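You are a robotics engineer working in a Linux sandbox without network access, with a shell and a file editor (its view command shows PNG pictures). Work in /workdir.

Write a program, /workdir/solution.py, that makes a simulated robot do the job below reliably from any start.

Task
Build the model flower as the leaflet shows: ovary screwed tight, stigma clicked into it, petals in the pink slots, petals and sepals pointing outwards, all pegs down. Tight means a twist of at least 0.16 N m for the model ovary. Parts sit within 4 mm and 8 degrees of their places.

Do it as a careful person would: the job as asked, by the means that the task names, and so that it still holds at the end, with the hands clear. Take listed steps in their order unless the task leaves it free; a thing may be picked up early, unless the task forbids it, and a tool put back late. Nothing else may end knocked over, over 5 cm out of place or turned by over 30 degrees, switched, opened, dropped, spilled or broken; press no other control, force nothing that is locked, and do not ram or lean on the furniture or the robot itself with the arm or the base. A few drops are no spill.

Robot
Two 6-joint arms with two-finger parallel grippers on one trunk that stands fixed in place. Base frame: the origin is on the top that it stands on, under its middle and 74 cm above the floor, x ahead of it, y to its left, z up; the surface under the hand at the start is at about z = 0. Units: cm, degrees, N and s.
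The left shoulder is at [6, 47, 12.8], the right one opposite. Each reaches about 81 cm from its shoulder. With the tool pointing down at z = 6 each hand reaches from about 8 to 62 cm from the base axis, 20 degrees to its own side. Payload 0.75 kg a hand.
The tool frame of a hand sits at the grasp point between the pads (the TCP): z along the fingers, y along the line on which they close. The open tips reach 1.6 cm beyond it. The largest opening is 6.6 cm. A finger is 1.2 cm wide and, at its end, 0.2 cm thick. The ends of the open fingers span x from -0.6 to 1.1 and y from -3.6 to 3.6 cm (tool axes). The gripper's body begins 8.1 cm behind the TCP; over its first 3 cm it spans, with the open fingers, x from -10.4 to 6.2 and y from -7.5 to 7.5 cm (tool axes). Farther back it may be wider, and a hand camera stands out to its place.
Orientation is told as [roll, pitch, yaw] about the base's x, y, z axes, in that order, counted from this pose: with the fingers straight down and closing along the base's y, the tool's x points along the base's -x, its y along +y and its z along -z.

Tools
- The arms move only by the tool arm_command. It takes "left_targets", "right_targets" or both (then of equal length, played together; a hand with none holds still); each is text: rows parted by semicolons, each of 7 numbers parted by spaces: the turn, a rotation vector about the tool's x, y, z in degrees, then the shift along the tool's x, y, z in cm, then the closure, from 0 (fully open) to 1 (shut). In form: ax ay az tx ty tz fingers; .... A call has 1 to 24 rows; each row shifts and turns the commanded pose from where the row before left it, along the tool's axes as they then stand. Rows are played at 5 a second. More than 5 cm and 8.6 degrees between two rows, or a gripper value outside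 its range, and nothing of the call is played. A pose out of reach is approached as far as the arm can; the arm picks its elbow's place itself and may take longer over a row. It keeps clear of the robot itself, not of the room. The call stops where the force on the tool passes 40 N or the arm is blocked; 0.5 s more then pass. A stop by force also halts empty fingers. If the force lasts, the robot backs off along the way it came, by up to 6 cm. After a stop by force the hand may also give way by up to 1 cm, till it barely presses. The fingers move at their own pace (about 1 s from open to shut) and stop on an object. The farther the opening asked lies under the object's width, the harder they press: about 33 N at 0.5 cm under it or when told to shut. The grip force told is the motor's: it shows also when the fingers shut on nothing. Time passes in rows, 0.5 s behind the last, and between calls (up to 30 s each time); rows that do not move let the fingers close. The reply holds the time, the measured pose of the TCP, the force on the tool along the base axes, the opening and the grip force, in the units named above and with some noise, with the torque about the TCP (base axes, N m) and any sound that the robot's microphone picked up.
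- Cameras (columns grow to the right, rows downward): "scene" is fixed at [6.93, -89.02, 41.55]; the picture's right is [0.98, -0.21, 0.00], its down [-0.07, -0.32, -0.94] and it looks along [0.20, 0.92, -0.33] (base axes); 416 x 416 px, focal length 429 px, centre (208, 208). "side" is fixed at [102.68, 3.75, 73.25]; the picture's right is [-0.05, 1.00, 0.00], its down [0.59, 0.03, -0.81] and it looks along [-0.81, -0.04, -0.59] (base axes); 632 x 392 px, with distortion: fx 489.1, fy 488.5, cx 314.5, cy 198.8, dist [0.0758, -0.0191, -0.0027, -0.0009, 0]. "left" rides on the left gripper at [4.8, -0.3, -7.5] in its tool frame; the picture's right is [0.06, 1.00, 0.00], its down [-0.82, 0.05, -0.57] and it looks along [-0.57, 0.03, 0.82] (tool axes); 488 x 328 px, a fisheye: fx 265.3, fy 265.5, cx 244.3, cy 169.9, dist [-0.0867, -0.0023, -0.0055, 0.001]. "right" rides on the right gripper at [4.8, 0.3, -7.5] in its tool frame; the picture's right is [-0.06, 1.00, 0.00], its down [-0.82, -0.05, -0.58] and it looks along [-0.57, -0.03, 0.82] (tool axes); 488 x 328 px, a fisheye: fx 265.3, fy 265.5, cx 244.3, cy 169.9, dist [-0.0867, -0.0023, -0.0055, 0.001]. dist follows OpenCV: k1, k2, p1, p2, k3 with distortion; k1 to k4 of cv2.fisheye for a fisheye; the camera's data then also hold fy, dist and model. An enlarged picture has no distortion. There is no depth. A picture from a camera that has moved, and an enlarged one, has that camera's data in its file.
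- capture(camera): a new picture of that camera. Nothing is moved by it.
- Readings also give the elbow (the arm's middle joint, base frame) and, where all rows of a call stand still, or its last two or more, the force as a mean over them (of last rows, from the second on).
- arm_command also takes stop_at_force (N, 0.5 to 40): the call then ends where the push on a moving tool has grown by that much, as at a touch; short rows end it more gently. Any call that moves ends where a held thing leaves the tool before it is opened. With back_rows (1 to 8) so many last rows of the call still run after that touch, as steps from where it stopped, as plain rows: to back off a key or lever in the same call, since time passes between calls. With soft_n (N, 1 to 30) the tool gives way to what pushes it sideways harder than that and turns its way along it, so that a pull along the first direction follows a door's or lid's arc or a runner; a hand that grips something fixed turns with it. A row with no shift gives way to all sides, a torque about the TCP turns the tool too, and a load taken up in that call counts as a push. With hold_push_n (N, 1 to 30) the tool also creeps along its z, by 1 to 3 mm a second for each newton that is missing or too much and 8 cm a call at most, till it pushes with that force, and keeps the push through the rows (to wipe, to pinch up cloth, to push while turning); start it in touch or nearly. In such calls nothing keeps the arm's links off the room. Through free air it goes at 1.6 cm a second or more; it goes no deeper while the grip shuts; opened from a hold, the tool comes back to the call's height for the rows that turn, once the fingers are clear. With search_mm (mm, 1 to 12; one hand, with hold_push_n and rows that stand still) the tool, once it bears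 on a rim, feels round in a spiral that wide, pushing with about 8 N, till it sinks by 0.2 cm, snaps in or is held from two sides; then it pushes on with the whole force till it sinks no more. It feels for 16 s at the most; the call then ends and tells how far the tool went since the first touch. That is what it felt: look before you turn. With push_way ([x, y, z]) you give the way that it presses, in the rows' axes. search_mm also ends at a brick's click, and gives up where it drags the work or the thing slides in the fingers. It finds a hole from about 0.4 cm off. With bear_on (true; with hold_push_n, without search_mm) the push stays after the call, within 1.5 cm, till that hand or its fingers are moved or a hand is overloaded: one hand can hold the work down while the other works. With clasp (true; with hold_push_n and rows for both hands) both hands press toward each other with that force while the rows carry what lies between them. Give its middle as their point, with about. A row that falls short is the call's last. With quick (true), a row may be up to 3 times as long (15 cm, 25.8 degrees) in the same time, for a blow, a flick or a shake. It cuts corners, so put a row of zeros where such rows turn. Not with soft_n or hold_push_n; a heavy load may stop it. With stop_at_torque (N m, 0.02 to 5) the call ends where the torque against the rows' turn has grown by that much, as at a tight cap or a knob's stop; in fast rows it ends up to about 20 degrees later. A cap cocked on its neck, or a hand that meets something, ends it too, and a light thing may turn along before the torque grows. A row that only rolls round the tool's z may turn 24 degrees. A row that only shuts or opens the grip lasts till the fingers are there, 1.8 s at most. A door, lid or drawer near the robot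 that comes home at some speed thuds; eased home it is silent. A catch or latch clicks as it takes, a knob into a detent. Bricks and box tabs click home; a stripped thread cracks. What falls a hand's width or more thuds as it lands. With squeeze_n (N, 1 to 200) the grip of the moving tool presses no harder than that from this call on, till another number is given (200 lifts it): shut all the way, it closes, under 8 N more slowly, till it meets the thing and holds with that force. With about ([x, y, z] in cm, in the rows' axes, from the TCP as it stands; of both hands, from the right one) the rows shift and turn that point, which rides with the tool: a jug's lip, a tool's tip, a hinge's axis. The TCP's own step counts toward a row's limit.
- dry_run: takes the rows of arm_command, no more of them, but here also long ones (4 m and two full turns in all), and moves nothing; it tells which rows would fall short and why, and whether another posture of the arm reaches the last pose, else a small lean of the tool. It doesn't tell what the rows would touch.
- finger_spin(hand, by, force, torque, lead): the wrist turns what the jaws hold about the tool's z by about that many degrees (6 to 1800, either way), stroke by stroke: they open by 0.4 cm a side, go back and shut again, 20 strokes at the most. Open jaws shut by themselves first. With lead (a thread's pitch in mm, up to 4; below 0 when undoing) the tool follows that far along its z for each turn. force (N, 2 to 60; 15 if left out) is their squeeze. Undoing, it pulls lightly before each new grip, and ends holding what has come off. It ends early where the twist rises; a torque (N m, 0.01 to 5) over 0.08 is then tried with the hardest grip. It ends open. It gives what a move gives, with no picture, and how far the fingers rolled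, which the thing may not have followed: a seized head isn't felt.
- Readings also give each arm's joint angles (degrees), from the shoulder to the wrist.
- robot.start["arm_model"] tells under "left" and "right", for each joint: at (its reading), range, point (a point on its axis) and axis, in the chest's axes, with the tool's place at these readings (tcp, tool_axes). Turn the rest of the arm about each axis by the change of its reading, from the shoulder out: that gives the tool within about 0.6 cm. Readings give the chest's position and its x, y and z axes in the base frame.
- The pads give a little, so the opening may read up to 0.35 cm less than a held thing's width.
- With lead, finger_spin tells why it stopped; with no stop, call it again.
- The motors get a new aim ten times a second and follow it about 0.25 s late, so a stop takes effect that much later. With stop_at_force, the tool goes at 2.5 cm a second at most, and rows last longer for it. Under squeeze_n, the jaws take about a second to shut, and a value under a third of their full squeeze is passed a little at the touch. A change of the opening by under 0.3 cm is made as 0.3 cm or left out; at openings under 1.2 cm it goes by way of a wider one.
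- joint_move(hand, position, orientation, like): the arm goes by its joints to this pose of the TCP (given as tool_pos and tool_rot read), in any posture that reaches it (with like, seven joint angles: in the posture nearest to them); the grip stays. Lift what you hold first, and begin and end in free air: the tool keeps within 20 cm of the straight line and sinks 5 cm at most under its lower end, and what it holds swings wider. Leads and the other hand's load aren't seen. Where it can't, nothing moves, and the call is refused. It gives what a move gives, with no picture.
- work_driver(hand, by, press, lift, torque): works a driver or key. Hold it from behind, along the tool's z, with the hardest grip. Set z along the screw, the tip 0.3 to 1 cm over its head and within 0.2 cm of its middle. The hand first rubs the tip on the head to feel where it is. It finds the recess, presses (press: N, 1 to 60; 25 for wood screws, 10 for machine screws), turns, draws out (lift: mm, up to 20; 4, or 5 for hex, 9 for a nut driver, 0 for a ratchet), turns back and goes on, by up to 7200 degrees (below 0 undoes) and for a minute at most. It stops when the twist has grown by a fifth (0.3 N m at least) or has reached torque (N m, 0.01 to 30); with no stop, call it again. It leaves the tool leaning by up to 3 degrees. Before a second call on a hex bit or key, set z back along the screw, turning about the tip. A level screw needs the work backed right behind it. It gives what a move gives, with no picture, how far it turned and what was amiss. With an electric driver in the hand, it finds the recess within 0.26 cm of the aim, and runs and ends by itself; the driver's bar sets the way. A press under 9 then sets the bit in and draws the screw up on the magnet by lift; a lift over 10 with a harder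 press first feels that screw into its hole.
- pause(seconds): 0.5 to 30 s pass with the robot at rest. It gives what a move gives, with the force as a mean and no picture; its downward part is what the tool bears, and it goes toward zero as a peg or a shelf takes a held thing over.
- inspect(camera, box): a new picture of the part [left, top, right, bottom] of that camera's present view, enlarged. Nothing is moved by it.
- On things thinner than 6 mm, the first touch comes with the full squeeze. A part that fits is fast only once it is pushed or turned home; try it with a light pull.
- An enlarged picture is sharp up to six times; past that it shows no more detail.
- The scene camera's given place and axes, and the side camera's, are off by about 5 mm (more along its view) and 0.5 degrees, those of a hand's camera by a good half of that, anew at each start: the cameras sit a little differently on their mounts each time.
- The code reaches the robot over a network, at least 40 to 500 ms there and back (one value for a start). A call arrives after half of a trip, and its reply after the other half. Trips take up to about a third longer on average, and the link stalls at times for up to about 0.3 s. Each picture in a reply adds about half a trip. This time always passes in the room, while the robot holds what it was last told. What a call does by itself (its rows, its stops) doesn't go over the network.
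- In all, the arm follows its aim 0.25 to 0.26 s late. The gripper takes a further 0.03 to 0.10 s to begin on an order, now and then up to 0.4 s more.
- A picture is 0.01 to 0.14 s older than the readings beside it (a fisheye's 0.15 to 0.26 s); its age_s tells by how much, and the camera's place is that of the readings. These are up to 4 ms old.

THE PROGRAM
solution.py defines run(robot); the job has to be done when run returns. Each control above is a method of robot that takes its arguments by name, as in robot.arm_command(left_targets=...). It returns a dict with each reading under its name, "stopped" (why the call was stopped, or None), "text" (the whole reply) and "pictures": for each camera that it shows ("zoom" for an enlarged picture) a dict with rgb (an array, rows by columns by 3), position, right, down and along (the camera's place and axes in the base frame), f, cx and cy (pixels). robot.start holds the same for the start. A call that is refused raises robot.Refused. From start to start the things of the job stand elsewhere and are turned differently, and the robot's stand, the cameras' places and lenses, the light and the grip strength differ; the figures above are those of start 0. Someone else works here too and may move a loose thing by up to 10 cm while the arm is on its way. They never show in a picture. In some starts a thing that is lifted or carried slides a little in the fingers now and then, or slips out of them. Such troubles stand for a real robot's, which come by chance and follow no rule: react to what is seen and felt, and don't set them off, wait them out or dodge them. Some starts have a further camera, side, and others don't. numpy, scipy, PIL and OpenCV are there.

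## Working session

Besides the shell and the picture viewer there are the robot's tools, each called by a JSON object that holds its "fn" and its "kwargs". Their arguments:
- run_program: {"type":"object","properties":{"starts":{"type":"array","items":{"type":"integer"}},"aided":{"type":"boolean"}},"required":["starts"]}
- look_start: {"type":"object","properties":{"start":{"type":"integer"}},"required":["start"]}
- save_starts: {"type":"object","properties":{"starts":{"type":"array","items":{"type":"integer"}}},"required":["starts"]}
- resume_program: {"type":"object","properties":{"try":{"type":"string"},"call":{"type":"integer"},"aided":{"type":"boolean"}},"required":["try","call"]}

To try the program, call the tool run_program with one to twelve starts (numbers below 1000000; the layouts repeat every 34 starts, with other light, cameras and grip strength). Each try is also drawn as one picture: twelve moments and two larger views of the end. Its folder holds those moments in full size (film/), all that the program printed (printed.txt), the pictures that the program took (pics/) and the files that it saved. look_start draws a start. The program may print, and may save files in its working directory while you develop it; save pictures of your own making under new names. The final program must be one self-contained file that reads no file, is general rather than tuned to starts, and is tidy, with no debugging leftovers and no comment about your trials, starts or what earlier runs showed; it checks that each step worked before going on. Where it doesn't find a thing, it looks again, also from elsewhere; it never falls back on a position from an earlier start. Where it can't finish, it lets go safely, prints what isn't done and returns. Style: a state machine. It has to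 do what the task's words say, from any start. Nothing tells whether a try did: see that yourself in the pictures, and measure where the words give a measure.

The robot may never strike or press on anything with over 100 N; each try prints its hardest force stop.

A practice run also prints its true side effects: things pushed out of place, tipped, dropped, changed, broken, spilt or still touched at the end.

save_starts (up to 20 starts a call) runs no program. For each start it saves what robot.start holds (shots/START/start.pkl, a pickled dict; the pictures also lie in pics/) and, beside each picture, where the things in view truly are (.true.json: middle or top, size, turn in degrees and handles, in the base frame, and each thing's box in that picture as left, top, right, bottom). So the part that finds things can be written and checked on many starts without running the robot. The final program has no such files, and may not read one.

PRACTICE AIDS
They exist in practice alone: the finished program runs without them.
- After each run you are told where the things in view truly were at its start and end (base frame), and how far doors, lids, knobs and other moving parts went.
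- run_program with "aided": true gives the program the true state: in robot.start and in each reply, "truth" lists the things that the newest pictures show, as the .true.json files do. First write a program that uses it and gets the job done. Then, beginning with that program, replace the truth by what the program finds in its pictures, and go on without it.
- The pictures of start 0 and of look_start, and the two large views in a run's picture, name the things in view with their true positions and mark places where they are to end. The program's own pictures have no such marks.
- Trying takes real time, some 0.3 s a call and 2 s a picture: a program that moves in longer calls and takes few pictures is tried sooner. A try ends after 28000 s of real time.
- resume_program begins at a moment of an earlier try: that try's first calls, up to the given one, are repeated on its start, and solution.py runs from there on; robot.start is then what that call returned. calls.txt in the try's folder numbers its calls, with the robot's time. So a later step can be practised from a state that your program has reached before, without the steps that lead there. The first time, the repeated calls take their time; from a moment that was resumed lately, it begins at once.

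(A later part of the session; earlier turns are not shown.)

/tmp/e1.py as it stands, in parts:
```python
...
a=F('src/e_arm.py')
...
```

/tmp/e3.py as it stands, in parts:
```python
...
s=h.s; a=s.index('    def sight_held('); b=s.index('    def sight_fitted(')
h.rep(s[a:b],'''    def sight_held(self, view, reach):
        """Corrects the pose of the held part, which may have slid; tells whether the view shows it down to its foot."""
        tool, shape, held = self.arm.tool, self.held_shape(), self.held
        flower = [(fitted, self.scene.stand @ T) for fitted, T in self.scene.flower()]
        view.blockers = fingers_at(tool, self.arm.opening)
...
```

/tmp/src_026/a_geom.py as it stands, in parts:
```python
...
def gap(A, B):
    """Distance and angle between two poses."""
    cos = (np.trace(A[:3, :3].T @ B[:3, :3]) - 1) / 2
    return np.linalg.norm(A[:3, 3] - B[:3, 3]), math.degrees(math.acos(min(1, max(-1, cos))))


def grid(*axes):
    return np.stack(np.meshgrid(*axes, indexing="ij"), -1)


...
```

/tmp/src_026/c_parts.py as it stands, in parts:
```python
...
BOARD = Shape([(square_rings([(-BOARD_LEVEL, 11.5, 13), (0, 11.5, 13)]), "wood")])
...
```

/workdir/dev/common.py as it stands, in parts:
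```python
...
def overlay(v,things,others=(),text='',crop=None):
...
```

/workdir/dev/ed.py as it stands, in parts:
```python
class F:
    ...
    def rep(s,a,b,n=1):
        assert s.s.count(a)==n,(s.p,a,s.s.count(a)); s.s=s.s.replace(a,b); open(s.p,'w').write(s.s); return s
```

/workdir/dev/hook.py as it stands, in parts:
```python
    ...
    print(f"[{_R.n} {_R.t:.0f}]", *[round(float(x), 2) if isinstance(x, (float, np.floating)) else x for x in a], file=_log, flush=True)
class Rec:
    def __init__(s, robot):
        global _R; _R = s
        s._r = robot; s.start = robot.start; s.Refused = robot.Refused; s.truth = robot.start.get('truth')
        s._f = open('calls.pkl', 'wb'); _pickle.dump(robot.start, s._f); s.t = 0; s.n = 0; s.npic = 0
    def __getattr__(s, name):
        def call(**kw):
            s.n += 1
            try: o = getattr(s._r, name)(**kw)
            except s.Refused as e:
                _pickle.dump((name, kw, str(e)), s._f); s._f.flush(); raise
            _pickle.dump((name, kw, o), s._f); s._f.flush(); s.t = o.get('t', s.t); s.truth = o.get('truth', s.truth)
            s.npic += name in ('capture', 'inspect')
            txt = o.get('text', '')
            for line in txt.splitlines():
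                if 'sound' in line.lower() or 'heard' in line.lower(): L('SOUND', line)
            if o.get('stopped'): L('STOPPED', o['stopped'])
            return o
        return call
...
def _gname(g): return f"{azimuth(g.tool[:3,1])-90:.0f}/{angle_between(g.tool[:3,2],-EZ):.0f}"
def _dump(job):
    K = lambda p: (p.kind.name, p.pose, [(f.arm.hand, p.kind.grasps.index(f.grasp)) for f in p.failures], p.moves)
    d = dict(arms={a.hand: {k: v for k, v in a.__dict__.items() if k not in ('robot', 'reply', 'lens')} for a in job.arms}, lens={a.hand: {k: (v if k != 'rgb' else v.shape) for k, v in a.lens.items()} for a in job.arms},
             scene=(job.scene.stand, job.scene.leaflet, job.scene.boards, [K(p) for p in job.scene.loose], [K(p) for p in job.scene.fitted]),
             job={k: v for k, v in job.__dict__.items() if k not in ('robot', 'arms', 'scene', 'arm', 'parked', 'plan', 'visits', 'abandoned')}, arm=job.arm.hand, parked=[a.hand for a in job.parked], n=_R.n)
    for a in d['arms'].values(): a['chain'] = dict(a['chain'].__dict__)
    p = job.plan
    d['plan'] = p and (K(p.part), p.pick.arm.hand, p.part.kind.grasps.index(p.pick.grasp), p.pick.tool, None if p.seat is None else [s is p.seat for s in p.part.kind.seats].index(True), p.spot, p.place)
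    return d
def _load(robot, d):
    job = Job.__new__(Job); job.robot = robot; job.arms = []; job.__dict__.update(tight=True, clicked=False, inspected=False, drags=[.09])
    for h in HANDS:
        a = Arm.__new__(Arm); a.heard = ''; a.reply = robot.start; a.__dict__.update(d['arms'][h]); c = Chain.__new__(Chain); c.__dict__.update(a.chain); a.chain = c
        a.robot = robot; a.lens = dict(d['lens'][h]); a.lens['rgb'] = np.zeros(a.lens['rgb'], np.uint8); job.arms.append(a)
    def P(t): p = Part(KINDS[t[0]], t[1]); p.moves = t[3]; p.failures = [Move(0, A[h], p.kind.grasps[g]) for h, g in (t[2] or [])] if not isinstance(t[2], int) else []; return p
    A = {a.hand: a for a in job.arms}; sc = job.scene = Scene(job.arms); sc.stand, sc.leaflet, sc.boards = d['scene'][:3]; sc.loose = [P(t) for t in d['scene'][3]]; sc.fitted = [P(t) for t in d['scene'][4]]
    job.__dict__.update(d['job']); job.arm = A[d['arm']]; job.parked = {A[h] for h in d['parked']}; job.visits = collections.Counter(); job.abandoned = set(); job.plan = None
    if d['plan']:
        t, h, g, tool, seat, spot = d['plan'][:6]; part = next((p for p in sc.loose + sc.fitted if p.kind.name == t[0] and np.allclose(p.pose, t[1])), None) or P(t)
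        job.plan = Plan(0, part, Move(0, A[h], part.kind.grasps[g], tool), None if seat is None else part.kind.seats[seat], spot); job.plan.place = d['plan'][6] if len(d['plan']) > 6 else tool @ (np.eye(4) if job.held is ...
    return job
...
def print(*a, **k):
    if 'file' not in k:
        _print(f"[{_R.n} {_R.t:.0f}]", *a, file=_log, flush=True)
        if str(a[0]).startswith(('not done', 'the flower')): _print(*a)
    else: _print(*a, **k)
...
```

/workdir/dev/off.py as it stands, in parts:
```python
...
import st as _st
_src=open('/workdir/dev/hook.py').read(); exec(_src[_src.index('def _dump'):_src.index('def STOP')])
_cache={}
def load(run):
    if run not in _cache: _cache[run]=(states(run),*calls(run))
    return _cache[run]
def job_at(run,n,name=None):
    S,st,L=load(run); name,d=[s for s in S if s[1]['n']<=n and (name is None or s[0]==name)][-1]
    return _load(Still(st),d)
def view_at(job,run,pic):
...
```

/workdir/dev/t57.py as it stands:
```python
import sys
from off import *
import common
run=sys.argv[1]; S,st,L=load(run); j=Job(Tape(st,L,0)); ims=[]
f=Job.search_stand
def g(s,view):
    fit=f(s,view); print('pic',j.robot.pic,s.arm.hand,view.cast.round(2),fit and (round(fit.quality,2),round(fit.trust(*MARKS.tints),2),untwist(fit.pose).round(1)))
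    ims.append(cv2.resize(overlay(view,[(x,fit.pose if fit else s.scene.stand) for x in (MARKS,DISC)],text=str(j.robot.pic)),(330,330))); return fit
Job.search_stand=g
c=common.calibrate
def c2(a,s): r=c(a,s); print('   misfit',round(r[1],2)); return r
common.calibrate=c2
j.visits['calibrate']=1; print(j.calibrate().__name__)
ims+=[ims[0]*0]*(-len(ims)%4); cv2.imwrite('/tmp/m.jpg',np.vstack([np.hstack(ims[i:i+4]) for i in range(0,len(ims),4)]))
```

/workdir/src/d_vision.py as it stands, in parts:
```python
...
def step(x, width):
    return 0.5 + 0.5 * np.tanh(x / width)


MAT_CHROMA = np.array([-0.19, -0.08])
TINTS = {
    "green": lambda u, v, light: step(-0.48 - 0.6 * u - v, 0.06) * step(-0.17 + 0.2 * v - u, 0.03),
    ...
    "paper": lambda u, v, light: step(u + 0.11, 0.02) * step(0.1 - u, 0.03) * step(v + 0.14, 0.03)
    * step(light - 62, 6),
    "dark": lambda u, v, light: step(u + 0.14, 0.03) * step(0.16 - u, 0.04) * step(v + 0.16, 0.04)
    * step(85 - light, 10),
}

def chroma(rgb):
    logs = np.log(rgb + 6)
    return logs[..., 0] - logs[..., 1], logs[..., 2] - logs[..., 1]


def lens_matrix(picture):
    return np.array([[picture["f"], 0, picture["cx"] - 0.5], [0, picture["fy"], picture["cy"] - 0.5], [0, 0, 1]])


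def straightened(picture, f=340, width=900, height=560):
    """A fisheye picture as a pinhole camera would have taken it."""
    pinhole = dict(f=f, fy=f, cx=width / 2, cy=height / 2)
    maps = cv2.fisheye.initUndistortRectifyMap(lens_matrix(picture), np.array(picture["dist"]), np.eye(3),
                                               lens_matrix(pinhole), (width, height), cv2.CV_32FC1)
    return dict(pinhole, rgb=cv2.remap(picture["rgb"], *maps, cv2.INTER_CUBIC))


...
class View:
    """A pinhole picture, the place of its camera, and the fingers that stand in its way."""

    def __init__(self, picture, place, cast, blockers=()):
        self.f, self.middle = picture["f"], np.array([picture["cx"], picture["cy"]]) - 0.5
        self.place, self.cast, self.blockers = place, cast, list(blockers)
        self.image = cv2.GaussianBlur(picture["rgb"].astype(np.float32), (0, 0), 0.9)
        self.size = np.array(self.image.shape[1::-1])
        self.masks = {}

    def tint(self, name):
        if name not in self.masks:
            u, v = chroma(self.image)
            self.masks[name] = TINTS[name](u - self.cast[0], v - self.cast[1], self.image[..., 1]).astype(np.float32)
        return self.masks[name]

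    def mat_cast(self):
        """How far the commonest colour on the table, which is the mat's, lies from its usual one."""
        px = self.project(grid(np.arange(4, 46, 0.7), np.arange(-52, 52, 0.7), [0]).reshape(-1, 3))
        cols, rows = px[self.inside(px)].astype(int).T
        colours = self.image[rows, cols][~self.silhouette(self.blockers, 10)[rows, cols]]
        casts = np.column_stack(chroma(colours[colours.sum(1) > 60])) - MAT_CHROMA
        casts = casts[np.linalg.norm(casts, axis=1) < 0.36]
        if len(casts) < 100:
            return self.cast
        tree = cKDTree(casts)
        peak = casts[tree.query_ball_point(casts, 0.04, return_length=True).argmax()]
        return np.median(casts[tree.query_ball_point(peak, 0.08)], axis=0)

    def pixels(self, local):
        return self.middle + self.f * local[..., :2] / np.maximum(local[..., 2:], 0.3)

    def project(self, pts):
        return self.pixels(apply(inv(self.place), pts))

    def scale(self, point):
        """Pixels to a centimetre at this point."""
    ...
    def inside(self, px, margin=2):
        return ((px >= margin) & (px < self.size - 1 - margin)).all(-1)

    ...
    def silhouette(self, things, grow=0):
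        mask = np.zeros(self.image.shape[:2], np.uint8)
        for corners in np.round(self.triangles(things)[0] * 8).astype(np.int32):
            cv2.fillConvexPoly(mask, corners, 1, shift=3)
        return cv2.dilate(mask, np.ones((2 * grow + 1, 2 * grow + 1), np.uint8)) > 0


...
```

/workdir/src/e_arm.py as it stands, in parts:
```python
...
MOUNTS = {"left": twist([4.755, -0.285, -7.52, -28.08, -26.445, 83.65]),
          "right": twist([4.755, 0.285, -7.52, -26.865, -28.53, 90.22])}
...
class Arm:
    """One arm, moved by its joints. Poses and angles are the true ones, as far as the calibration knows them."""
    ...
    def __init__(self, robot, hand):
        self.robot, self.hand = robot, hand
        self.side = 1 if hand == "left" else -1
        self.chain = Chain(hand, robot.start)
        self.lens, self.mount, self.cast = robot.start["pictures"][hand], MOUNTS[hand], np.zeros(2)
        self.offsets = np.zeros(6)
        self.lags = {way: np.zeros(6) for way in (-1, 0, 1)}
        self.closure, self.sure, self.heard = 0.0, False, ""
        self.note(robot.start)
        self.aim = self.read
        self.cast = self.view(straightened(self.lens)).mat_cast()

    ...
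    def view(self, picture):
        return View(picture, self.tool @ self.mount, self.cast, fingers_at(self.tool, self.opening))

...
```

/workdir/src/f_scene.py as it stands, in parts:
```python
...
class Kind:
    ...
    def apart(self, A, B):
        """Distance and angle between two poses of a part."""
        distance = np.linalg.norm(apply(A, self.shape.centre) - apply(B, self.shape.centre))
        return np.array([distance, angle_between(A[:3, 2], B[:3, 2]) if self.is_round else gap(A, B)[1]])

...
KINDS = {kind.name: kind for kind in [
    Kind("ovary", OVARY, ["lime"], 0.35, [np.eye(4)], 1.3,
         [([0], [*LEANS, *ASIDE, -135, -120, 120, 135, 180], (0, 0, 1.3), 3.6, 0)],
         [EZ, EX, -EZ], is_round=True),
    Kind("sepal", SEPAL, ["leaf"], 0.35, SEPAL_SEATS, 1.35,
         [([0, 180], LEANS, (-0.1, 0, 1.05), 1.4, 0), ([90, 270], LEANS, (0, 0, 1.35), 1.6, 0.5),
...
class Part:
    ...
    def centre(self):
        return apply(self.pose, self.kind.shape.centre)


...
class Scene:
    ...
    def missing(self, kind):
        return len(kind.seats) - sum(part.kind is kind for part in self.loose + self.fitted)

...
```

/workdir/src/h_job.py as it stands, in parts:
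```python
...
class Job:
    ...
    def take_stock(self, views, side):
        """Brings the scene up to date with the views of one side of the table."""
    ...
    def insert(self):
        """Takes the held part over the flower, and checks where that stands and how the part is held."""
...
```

```bash
cd /workdir; cp -r src /tmp/src_030; cat > /tmp/p.py <<'E'
import sys; sys.path.insert(0,'dev')
from ed import F
f=F('src/d_vision.py')
f.rep('''MAT_CHROMA = np.array([-0.19, -0.08])
TINTS = {''','''# The usual colour of each surface, with the camera's exposure and colour cast taken out.
PALETTE = {"mat": (79, 97, 89), "green": (80, 118, 73), "leaf": (72, 107, 63), "lime": (120, 135, 73),
           "pink": (195, 122, 152), "orange": (185, 103, 57), "yellow": (182, 150, 52), "cream": (132, 125, 106),
           "wood": (130, 106, 79), "paper": (120, 120, 117)}
# How well a colour suits each tint, from the logs of its red (u) and blue (v) over its green (light).
TINTS = {''')
f.rep('''    * step(light - 62, 6),
    "dark": lambda u, v, light: step(u + 0.14, 0.03) * step(0.16 - u, 0.04) * step(v + 0.16, 0.04)
    * step(85 - light, 10),
}''','''    * step(light - 62, 6),
}''')
f.rep('''def lens_matrix(picture):''','''def burnt_tints(colours, ceiling):
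    """How well colours that have some of their channels at the camera's ceiling suit each tint."""
    logs, sound, misfits = np.log(np.clip(colours, 10, ceiling)), colours < ceiling, {}
    for name, usual in PALETTE.items():
        shade = (((logs - np.log(usual)) * sound).sum(1) + 1e-3) / (sound.sum(1) + 1e-3)
        expected = np.minimum(np.log(usual) + np.minimum(shade, 0.38)[:, None], np.log(ceiling))
        misfits[name] = ((expected - logs) ** 2).sum(1)
    least = np.min([*misfits.values()], axis=0)
    return {name: np.exp((least - misfit) / 0.007) for name, misfit in misfits.items()}


def lens_matrix(picture):''')
f.rep('''    """A pinhole picture, the place of its camera, and the fingers that stand in its way."""

    def __init__(self, picture, place, cast, blockers=()):
        self.f, self.middle = picture["f"], np.array([picture["cx"], picture["cy"]]) - 0.5
        self.place, self.cast, self.blockers = place, cast, list(blockers)
        self.image = cv2.GaussianBlur(picture["rgb"].astype(np.float32), (0, 0), 0.9)
        self.size = np.array(self.image.shape[1::-1])
        self.masks = {}

    def tint(self, name):
        if name not in self.masks:
            u, v = chroma(self.image)
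            self.masks[name] = TINTS[name](u - self.cast[0], v - self.cast[1], self.image[..., 1]).astype(np.float32)
        return self.masks[name]

    def mat_cast(self):
        """How far the commonest colour on the table, which is the mat's, lies from its usual one."""
        px = self.project(grid(np.arange(4, 46, 0.7), np.arange(-52, 52, 0.7), [0]).reshape(-1, 3))
        cols, rows = px[self.inside(px)].astype(int).T
        colours = self.image[rows, cols][~self.silhouette(self.blockers, 10)[rows, cols]]
        casts = np.column_stack(chroma(colours[colours.sum(1) > 60])) - MAT_CHROMA
        casts = casts[np.linalg.norm(casts, axis=1) < 0.36]
        if len(casts) < 100:
            return self.cast
        tree = cKDTree(casts)
        peak = casts[tree.query_ball_point(casts, 0.04, return_length=True).argmax()]
        return np.median(casts[tree.query_ball_point(peak, 0.08)], axis=0)
''','''    """A pinhole picture, the place of its camera, that camera's gain for each colour, and the fingers in its way."""

    def __init__(self, picture, place, gains, blockers=()):
        self.f, self.middle = picture["f"], np.array([picture["cx"], picture["cy"]]) - 0.5
        self.place, self.blockers = place, list(blockers)
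        self.image = cv2.GaussianBlur((picture["rgb"] / gains).astype(np.float32), (0, 0), 0.9)
        self.size = np.array(self.image.shape[1::-1])
        self.burnt = (self.image >= 249 / gains).any(2)
        self.masks, self.burnt_masks = {}, burnt_tints(self.image[self.burnt], 249 / gains)

    def tint(self, name):
        if name not in self.masks:
            self.masks[name] = TINTS[name](*chroma(self.image), self.image[..., 1]).astype(np.float32)
            self.masks[name][self.burnt] = self.burnt_masks[name]
        return self.masks[name]

    def mat_gains(self):
        """How much brighter than usual the commonest colour on the table is, which is the mat's."""
        px = self.project(grid(np.arange(4, 46, 0.7), np.arange(-52, 52, 0.7), [0]).reshape(-1, 3))
        cols, rows = px[self.inside(px)].astype(int).T
        colours = self.image[rows, cols][~(self.silhouette(self.blockers, 10) | self.burnt)[rows, cols]]
        casts = np.column_stack(chroma(colours)) - chroma(np.array(PALETTE["mat"]))
        likely = (np.linalg.norm(casts, axis=1) < 0.36) & (colours.sum(1) > 45)
        if likely.sum() < 100:
            return np.ones(3)
        tree = cKDTree(casts[likely])
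        peak = tree.data[tree.query_ball_point(tree.data, 0.04, return_length=True).argmax()]
        gains = colours[likely][tree.query_ball_point(peak, 0.08)] / PALETTE["mat"]
        return np.median(gains / gains[:, 1:2], axis=0) * np.median(gains[:, 1])
''')
f=F('src/e_arm.py')
f.rep('self.lens, self.mount, self.cast = robot.start["pictures"][hand], MOUNTS[hand], np.zeros(2)','self.lens, self.mount, self.gains = robot.start["pictures"][hand], MOUNTS[hand], np.ones(3)')
f.rep('self.cast = self.view(straightened(self.lens)).mat_cast()','self.gains = self.view(straightened(self.lens)).mat_gains()')
f.rep('self.tool @ self.mount, self.cast,','self.tool @ self.mount, self.gains,')
E
python3 /tmp/p.py; cat dev/ed.py dev/common.py dev/st.py; grep -n "cast" dev/*.py | cut -c1-120
```

```text
class F:
    def __init__(s,p): s.p='/workdir/'+p; s.s=open(s.p).read()
    def rep(s,a,b,n=1):
        assert s.s.count(a)==n,(s.p,a,s.s.count(a)); s.s=s.s.replace(a,b); open(s.p,'w').write(s.s); return s
import sys,os,pickle,glob,json,time
sys.path.insert(0,'/workdir/dev')
from mont import mont
for _f in sorted(glob.glob('/workdir/src/*.py')): exec(compile(open(_f).read(),_f,'exec'))
np.set_printoptions(precision=3,suppress=True,linewidth=170)
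DOWN=np.diag([-1.,1,-1])
def campose(p): 
    U,_,V=np.linalg.svd(np.column_stack([p['right'],p['down'],p['along']])); return pose(U@V,p['position'])
def toolcam(st,h):
    m=st['arm_model'][h]; U,_,V=np.linalg.svd(np.array(m['tool_axes']).T)
    return inv(pose(U@V,np.array(m['tcp'])+st['chest position']))@campose(st['pictures'][h])
def save(name,rgb): cv2.imwrite('/workdir/view/'+name+'.png',np.ascontiguousarray(rgb[...,::-1]))
def calls(run):
    f=open(f'/workdir/runs/{run}/calls.pkl','rb'); st=pickle.load(f); L=[]
    while True:
        try: L.append(pickle.load(f))
        except EOFError: return st,L
class Still:
    def __init__(s,st): s.start=st
def shots(run):
    """yield (arm, call name, picture) with the arm at its state"""
    st,L=calls(run); A={h:Arm(Still(st),h) for h in HANDS}
    for n,kw,o in L:
        if n in('capture','inspect'):
            p=list(o['pictures'].values())[0]; yield A[kw['camera']],n,(p if n=='inspect' else straightened(p)),st
        elif isinstance(o,dict) and 'left_tool_pos' in o:
            for a in A.values(): a.note(o)
def overlay(v,things,others=(),text='',crop=None):
    im=np.clip(v.image,0,255).astype(np.uint8)[...,::-1].copy(); hid=v.triangles([*others,*v.blockers]); P=[]
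    for S,T in things:
        o=Outline(v,S,T,hid,240,True)
        if len(o.spots)<3: continue
        d,c=find_edges(v,o.spots,o.normals,o.tints,2,o.outer); P.append(o.spots)
        for s,cc,dd,ou in zip(o.spots,c,d,o.outer):
            cv2.circle(im,tuple(np.round(s*4).astype(int).tolist()),3,((255,255,255) if cc>.08 else (0,0,255)) if ou else (255,200,0),-1,cv2.LINE_AA,2)
    if crop and P:
        P=np.vstack(P); m=(P.min(0)+P.max(0))/2; r=int((P.max(0)-P.min(0)).max()/2*crop+8); im=cv2.getRectSubPix(im,(2*r,2*r),tuple(m.tolist())); im=cv2.resize(im,(320,320),interpolation=cv2.INTER_CUBIC)
    cv2.putText(im,text,(4,16),0,.5,(0,255,255)); return im
def survey(run):
    """calibrated wide views of a 012 run: dict hand->views, stand, start"""
    P,C=pickle.load(open('/workdir/dev/cal.pkl','rb'))[run]; V={h:[] for h in HANDS}
    for k,(a,n,p,st) in enumerate(shots(run)):
        a.offsets,a.mount=C[a.hand]
        if n=='capture' and k: V[a.hand].append(a.view(p))
    return V,P,st
from common import *
def states(run):
    f=open(f'/workdir/runs/{run}/states.pkl','rb'); S=[]
    while True:
        try: S.append(pickle.load(f))
        except EOFError: return S
dev/fit.py:5:def loadviews(run,tag,skip=(),tcam=truecam,cast=CAST):
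dev/fit.py:10:            v=View(l[4],tcam(l[1],l[4]),cast[l[1]]); v.rgb=l[4]['rgb']; v.i=i; v.place0=v.place.copy(); v.
dev/t13.py:6:        if n=='capture': V[a.hand].append(View(p,MOUNTS[a.hand],a.cast)); op[a.hand]=a.opening
dev/t15.py:6:    ST[run]=calls(run)[0]; W[run]=[(a.hand,a.read.copy(),a.cast,p) for k,(a,n,p,st) in enumerate(shots(run)
dev/t16.py:7:        u,w=chroma(sample(v.image,v.project(G))); ims.append(np.dstack([np.clip(128+400*(w-v.cast[1]),0,255
dev/t17.py:12:        print(run,k,[(s.round(1),round(f.quality,2),untwist(f.pose).round(1)) for s,f in fs],[t['centre'] 
dev/t57.py:7:    fit=f(s,view); print('pic',j.robot.pic,s.arm.hand,view.cast.round(2),fit and (round(fit.quality,2),roun
dev/t58.py:8:        col=v.image[r,c][~v.silhouette(v.blockers,10)[r,c]]; col=col[col.sum(1)>30]; ch=np.column_stack(chr
dev/t6.py:8:        if n=='capture': C[a.hand].append(v.mat_cast()-a.cast)
dev/t6.py:13:        C[a.hand+'0']=a.cast
dev/t60.py:11:        col=v.image[r,c][~v.silhouette(v.blockers,10)[r,c]]; col=col[col.sum(1)>30]; ch=np.column_stack(ch
dev/views.py:20:    w=np.stack([Wt]+[np.broadcast_to(Wt[s],Wt.shape) for s in sel]); n=w.sum(0)
```

```bash
cd /workdir; cat > /tmp/p.py <<'E'
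import sys; sys.path.insert(0,'dev')
from ed import F
f=F('dev/hook.py')
f.rep("        a.robot = robot; a.lens = dict(d['lens'][h])","        if 'gains' not in d['arms'][h] or REGAIN: a.gains = Arm(robot, h).gains\n        a.robot = robot; a.lens = dict(d['lens'][h])")
f.rep("def _dump(job):","REGAIN = False\ndef _dump(job):")
f.rep("def _dump(job):\n","def _dump(job):\n",1)
f.rep("class Rec:\n","""EXPOSE = {}
def _expose(o, camera=None):
    for name, p in o.get('pictures', {}).items():
        g = EXPOSE.get(camera if name == 'zoom' else name)
        if g:
            rng = np.random.default_rng(1); x = p['rgb'].astype(np.float32); soft = cv2.GaussianBlur(x, (0, 0), 1.0)
            x = np.minimum((cv2.medianBlur(p['rgb'], 3) * .5 + .5 * x) * g, 255) + rng.normal(0, 2 if g > 1 else 2.5, x.shape)
            p['rgb'] = np.clip(x, 0, 255).astype(np.uint8)
    return o
class Rec:
""")
f.rep("s._r = robot; s.start = robot.start;","s._r = robot; s.start = _expose(robot.start);")
f.rep("try: o = getattr(s._r, name)(**kw)","try: o = _expose(getattr(s._r, name)(**kw), kw.get('camera'))")
f=F('dev/off.py')
f.rep("_src.index('def _dump')","_src.index('REGAIN =')")
f.rep("_cache={}","exec(_src[_src.index('EXPOSE = {}'):_src.index('class Rec')])\n_cache={}")
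f=F('dev/t57.py')
f.rep('view.cast.round(2)','s.arm.gains.round(2)')
E
python3 /tmp/p.py; cd dev; python3 t57.py 030_start128 2>&1 | tail -30
```

```text
pic 1 right [1.04 1.04 1.04] (np.float64(0.95), np.float64(0.93), array([24.8,  1.8, 10.7, -0.9,  0.1, 29.2]))
pic 2 right [1.04 1.04 1.04] (np.float64(0.95), np.float64(0.89), array([25. ,  2.1, 10.8, -0.9,  0.4, 29.2]))
   misfit 0.26
pic 3 right [1.04 1.04 1.04] (np.float64(0.94), np.float64(0.89), array([25.3,  2.2, 11.2, -1.6, -0.1, 29.2]))
   misfit 0.5
pic 4 right [1.04 1.04 1.04] (np.float64(0.96), np.float64(0.92), array([25.5,  2.5, 11.6,  0.3, -1.2, 25.1]))
   misfit 0.79
pic 5 right [1.04 1.04 1.04] (np.float64(0.96), np.float64(0.96), array([25.4,  2.2, 11.2, -0.2, -0.1, 23.9]))
   misfit 0.84
pic 6 right [1.04 1.04 1.04] (np.float64(0.95), np.float64(0.88), array([25.4,  2.1, 11.2, -0.5, -0.3, 23.8]))
   misfit 0.9
pic 7 right [1.04 1.04 1.04] (np.float64(0.96), np.float64(0.94), array([25.3,  2.1, 11.1,  0.9, -0. , 24.3]))
   misfit 1.03
pic 8 left [2.32 2.29 2.31] (np.float64(0.89), np.float64(0.77), array([24.8,  1.9, 11.5, -0.7,  2.4, 27.3]))
   misfit 0.99
pic 9 left [2.32 2.29 2.31] (np.float64(0.91), np.float64(0.8), array([25.5,  1.7, 11.4,  0. ,  0. , 24. ]))
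   misfit 0.97
pic 10 left [2.32 2.29 2.31] (np.float64(0.89), np.float64(0.85), array([25.7,  2. , 11.3, -0.3, -1. , 24.7]))
   misfit 0.96
pic 11 left [2.32 2.29 2.31] (np.float64(0.87), np.float64(0.86), array([25.2,  2. , 11.2, -0. , -0.7, 25.1]))
   misfit 1.04
pic 12 left [2.32 2.29 2.31] (np.float64(0.89), np.float64(0.75), array([25.1,  2.1, 11.2,  0.2, -0.3, 24.9]))
   misfit 1.0
pic 13 left [2.32 2.29 2.31] (np.float64(0.89), np.float64(0.83), array([25.1,  2.1, 11.2,  0.1,  0.3, 24.9]))
   misfit 0.97
survey
```

View /tmp/m.jpg

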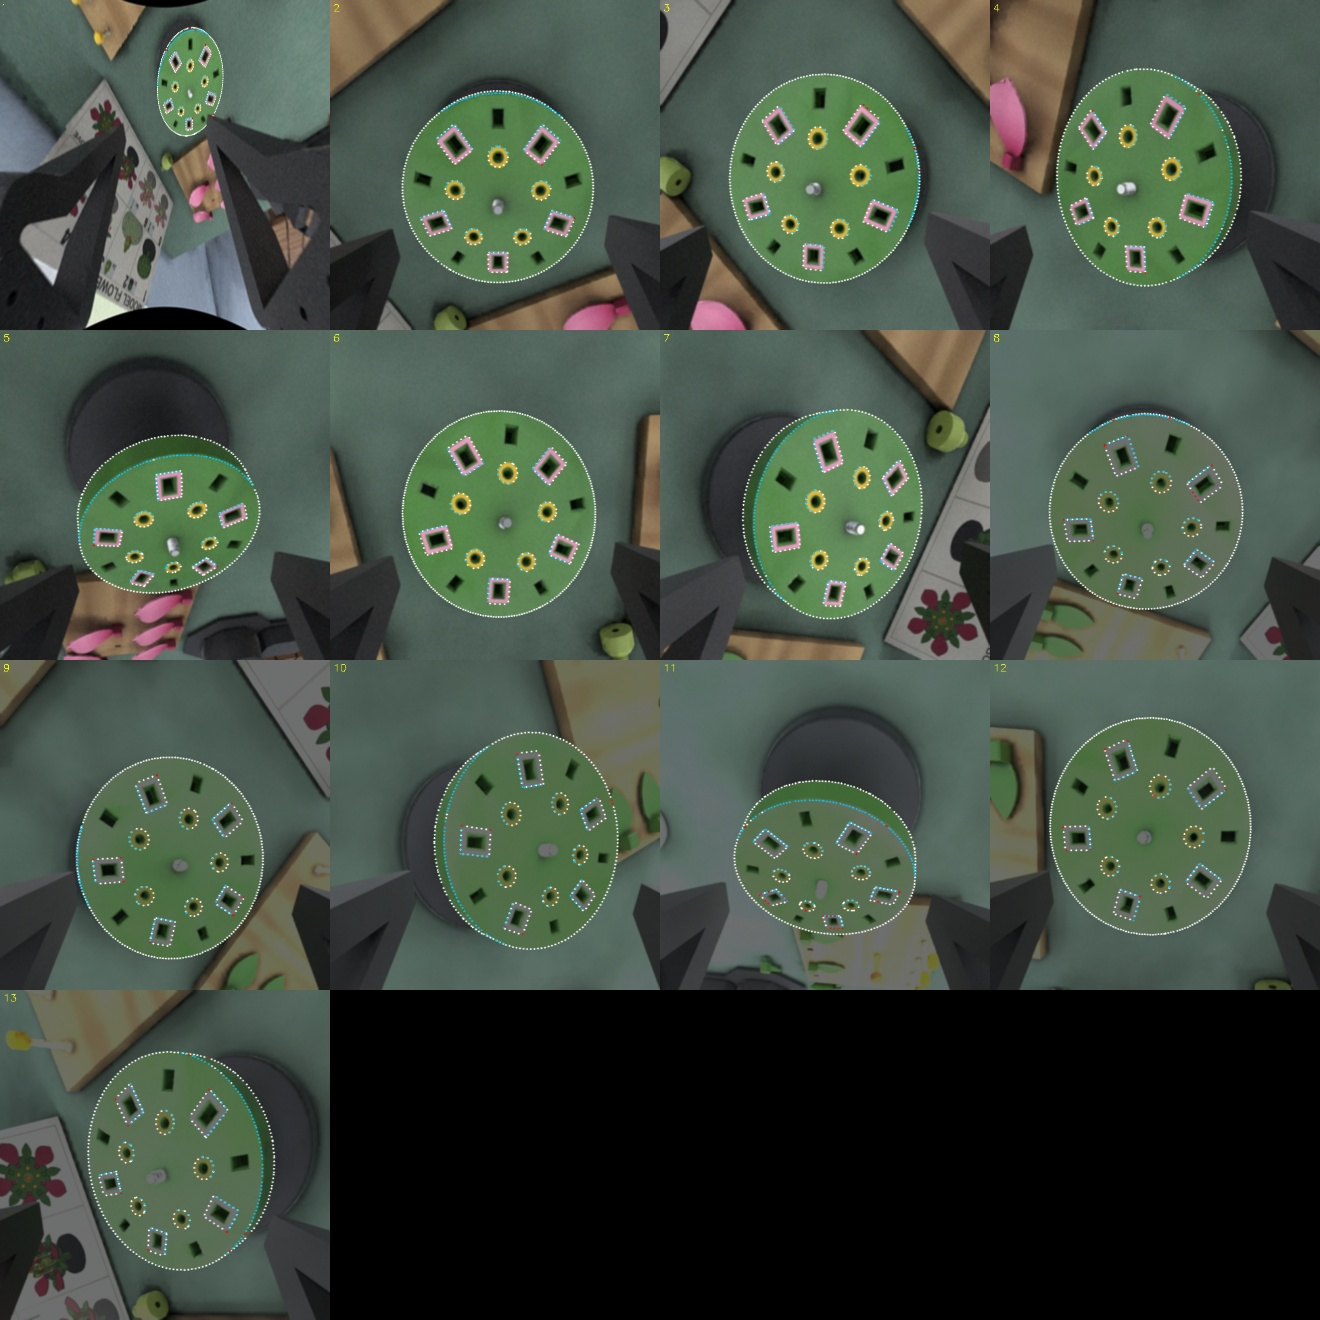

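```bash
cd /workdir/dev; cat > t61.py <<'E'
"""survey replay with exposure: t61.py GAIN starts..."""
import sys,copy
from off import *
import off
gain=float(sys.argv[1])
for run in sys.argv[2:]:
    S,st,L=load(run); n0=next(s for s in S if s[0]=='survey')[1]['n']; n1=next(s for s in S if s[0]=='choose')[1]['n']
    ref=job_at(run,n1,'choose')
    if gain:
        EXPOSE.update({a.hand:gain/a.gains[1] for a in ref.arms})
        off._expose(st)
        for n,kw,o in L[:n1]:
            if n in('capture','inspect'): off._expose(o,kw['camera'])
    j=job_at(run,n0,'survey'); t=time.process_time(); out=[]; allv=[]
    p0=sum(c[0] in('capture','inspect') for c in L[:n0]); p1=sum(c[0] in('capture','inspect') for c in L[:n1])
    V={}
    for p in range(p0+1,p1+1):
        v=view_at(j,run,p); V.setdefault(j.arm.side,[]).append(v)
    for side,vs in V.items(): j.take_stock(vs,side)
    sc=j.scene; bad=[]
    for p in sc.loose:
        d=min((p.kind.apart(p.pose,q.pose) for q in ref.scene.loose if q.kind is p.kind),key=lambda d:d[0],default=np.array([99,99]))
        if d[0]>.4 or d[1]>8: bad.append((p.kind.name,p.centre.round(1).tolist(),d.round(1).tolist()))
    print(run,[a.gains.round(2)[1] for a in j.arms],'missing',{k.name:sc.missing(k) for k in KINDS.values() if sc.missing(k)},'ref missing',sum(ref.scene.missing(k) for k in KINDS.values()),'boards',[min(gap(b,c)[0] for c in ref.scene.boards).round(1) for b in sc.boards],'leaflet',sc.leaflet is not None and gap(sc.leaflet,ref.scene.leaflet).round(1),'off',bad,f'{time.process_time()-t:.0f}s',flush=True)
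    ims=[cv2.resize(overlay(v,[(p.kind.shape,p.pose) for p in sc.loose]+[(BOARD,b) for b in sc.boards]),None,fx=.7,fy=.7) for vs in V.values() for v in vs]
    ims+=[ims[0]*0]*(-len(ims)%3); cv2.imwrite(f'/tmp/sv_{gain}_{run}.jpg',np.vstack([np.hstack(ims[i:i+3]) for i in range(0,len(ims),3)]))
    off._cache.clear()
E
R=$(cd ../runs; ls -d 030_start1{07,08,09,14,16,19,20,21,22,23,24})
(OMP_NUM_THREADS=1 python3 t61.py 2.35 $R > /tmp/a.txt 2>&1 &  OMP_NUM_THREADS=1 python3 t61.py 0.42 $R > /tmp/b.txt 2>&1; wait); cat /tmp/a.txt /tmp/b.txt | sed 's/np.float64//g'
```

```text
Traceback (most recent call last):
  File "/workdir/dev/t61.py", line 24, in <module>
    print(run,[a.gains.round(2)[1] for a in j.arms],'missing',{k.name:sc.missing(k) for k in KINDS.values() if sc.missing(k)},'ref missing',sum(ref.scene.missing(k) for k in KINDS.values()),'boards',[min(gap(b,c)[0] for c in ref.scene.boards).round(1) for b in sc.boards],'leaflet',sc.leaflet is not None and gap(sc.leaflet,ref.scene.leaflet).round(1),'off',bad,f'{time.process_time()-t:.0f}s',flush=True)
                                                                                                                                                                                                                                                                                                                     ^^^^^^^^^^^^^^^^^^^^^^^^^^^^^^^^^^^^^^^
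AttributeError: 'tuple' object has no attribute 'round'. Did you mean: 'count'?
Traceback (most recent call last):
  File "/workdir/dev/t61.py", line 24, in <module>
    print(run,[a.gains.round(2)[1] for a in j.arms],'missing',{k.name:sc.missing(k) for k in KINDS.values() if sc.missing(k)},'ref missing',sum(ref.scene.missing(k) for k in KINDS.values()),'boards',[min(gap(b,c)[0] for c in ref.scene.boards).round(1) for b in sc.boards],'leaflet',sc.leaflet is not None and gap(sc.leaflet,ref.scene.leaflet).round(1),'off',bad,f'{time.process_time()-t:.0f}s',flush=True)
                                                                                                                                                                                                                                                                                                                     ^^^^^^^^^^^^^^^^^^^^^^^^^^^^^^^^^^^^^^^
AttributeError: 'tuple' object has no attribute 'round'. Did you mean: 'count'?
```

```bash
cd /workdir/dev; sed -i 's/gap(sc.leaflet,ref.scene.leaflet).round(1)/np.round(gap(sc.leaflet,ref.scene.leaflet),1)/; s/min(gap(b,c)\[0\] for c in ref.scene.boards).round(1)/round(min(gap(b,c)[0] for c in ref.scene.boards),1)/' t61.py
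R=$(cd ../runs; ls -d 030_start1{07,08,09,14,16,19,20,21,22,23,24})
(OMP_NUM_THREADS=1 python3 t61.py 2.35 $R > /tmp/a.txt 2>&1 &  OMP_NUM_THREADS=1 python3 t61.py 0.42 $R > /tmp/b.txt 2>&1; wait); cat /tmp/a.txt /tmp/b.txt | sed 's/np.float64//g' | cut -c1-400
```

```text
030_start107 [(2.19), (2.22)] missing {'stigma': 1} ref missing 0 boards [(0.1), (0.0)] leaflet [0.4 0. ] off [('sepal', [27.0, -26.6, 1.8], [0.2, 11.1])] 36s
030_start108 [(2.31), (2.31)] missing {'ovary': 1, 'stigma': 1} ref missing 0 boards [(0.1), (0.1)] leaflet [0.3 0. ] off [('petal', [39.0, 36.2, 4.2], [1.4, 3.0]), ('petal', [26.5, 41.2, 2.1], [0.7, 1.4]), ('petal', [38.4, 27.6, 4.1], [1.4, 0.7]), ('sepal', [23.8, -16.8, 1.4], [0.1, 9.2]), ('stamen', [44.9, -35.1, 4.1], [0.8, 2.6])] 58s
030_start109 [(2.2), (2.26)] missing {'petal': 3, 'stigma': 1, 'stamen': 3} ref missing 0 boards [(0.0), (0.1)] leaflet [0.1 0. ] off [] 60s
030_start114 [(2.27), (2.34)] missing {'ovary': 1} ref missing 0 boards [(0.1), (0.0)] leaflet [0.2 0. ] off [] 55s
030_start116 [(2.28), (2.29)] missing {'ovary': 1, 'stigma': 1, 'stamen': 3} ref missing 0 boards [(0.1), (0.1)] leaflet [0.1 0. ] off [('petal', [26.8, 25.0, 1.9], [0.4, 1.9]), ('petal', [42.7, 37.5, 2.1], [0.6, 1.8])] 51s
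030_start119 [(2.26), (2.23)] missing {'stigma': 1, 'stamen': 2} ref missing 0 boards [(0.0), (0.1)] leaflet [0.1 0. ] off [('petal', [23.1, 40.3, 1.9], [0.5, 0.4]), ('stamen', [41.9, -36.7, 4.0], [0.9, 5.3])] 44s
030_start120 [(2.17), (2.22)] missing {'stamen': 1} ref missing 0 boards [(0.2), (0.0)] leaflet [0.1 0. ] off [] 20s
030_start121 [(2.3), (2.19)] missing {'petal': 4} ref missing 0 boards [(0.0), (0.0)] leaflet [0.2 0.1] off [('petal', [39.2, 43.7, 1.9], [0.6, 1.7])] 41s
030_start122 [(2.19), (2.17)] missing {'sepal': 4, 'stamen': 4} ref missing 0 boards [(0.0), (0.1)] leaflet [0. 0.] off [('petal', [21.2, 39.8, 1.8], [0.4, 0.6])] 29s
030_start123 [(2.31), (2.32)] missing {'stigma': 1, 'stamen': 2} ref missing 0 boards [(0.0), (0.1)] leaflet [0.3 0. ] off [('sepal', [22.6, -44.0, 2.0], [0.1, 10.4])] 64s
030_start124 [(2.27), (2.35)] missing {'stigma': 1, 'stamen': 1} ref missing 0 boards [(0.0), (0.0)] leaflet [0.1 0. ] off [('petal', [24.0, 20.8, 4.1], [1.4, 1.2]), ('petal', [36.2, 41.3, 2.1], [0.6, 2.7])] 62s
030_start107 [(0.42), (0.42)] missing {} ref missing 0 boards [(0.1), (0.0)] leaflet [0. 0.] off [] 20s
030_start108 [(0.42), (0.42)] missing {} ref missing 0 boards [(0.1), (0.0)] leaflet [0.1 0. ] off [] 20s
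030_start109 [(0.42), (0.42)] missing {} ref missing 0 boards [(0.1), (0.0)] leaflet [0.1 0. ] off [('sepal', [26.0, -26.7, 2.0], [0.1, 10.0])] 20s
030_start114 [(0.42), (0.41)] missing {} ref missing 0 boards [(0.0), (0.0)] leaflet [0.1 0. ] off [] 20s
030_start116 [(0.42), (0.42)] missing {} ref missing 0 boards [(0.0), (0.0)] leaflet [0. 0.] off [] 20s
030_start119 [(0.41), (0.41)] missing {} ref missing 0 boards [(0.0), (0.0)] leaflet [0.1 0. ] off [] 20s
030_start120 [(0.42), (0.42)] missing {} ref missing 0 boards [(0.2), (0.0)] leaflet [0.1 0. ] off [] 21s
030_start121 [(0.41), (0.42)] missing {} ref missing 0 boards [(0.0), (0.0)] leaflet [0. 0.] off [] 22s
030_start122 [(0.42), (0.42)] missing {} ref missing 0 boards [(0.0), (0.0)] leaflet [0.1 0. ] off [] 21s
030_start123 [(0.41), (0.42)] missing {} ref missing 0 boards [(0.0), (0.1)] leaflet [0.1 0. ] off [('sepal', [22.6, -44.1, 1.9], [0.1, 16.1])] 21s
030_start124 [(0.42), (0.41)] missing {} ref missing 0 boards [(0.0), (0.0)] leaflet [0. 0.] off [('sepal', [23.3, -16.0, 2.0], [0.1, 9.5])] 21s
```

```bash
cd /workdir/dev; cat > t62.py <<'E'
"""tint maps of exposed survey views: t62.py GAIN run k..."""
import sys
from off import *
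import off
gain=float(sys.argv[1]); run=sys.argv[2]
S,st,L=load(run); n0=next(s for s in S if s[0]=='survey')[1]['n']; n1=next(s for s in S if s[0]=='choose')[1]['n']
ref=job_at(run,n1,'choose')
if gain:
    EXPOSE.update({a.hand:gain/a.gains[1] for a in ref.arms}); off._expose(st)
    for n,kw,o in L[:n1]:
        if n in('capture','inspect'): off._expose(o,kw['camera'])
j=job_at(run,n0,'survey'); p0=sum(c[0] in('capture','inspect') for c in L[:n0]); rows=[]
for k in sys.argv[3:]:
    v=view_at(j,run,p0+1+int(k)); raw=np.clip(v.image*j.arm.gains,0,255)[...,::-1]
    a=255*np.dstack([v.tint('leaf'),v.tint('lime'),v.tint('pink')]); b=255*np.dstack([v.tint('cream'),v.tint('yellow'),v.tint('orange')])
    rows.append(cv2.resize(np.hstack([x[20:420,130:770] for x in (raw,a,b)]).astype(np.uint8),None,fx=.85,fy=.85))
cv2.imwrite('/tmp/m.jpg',np.vstack(rows))
E
python3 t62.py 2.35 030_start109 0 2 5 7
```

```text
(no output)
```

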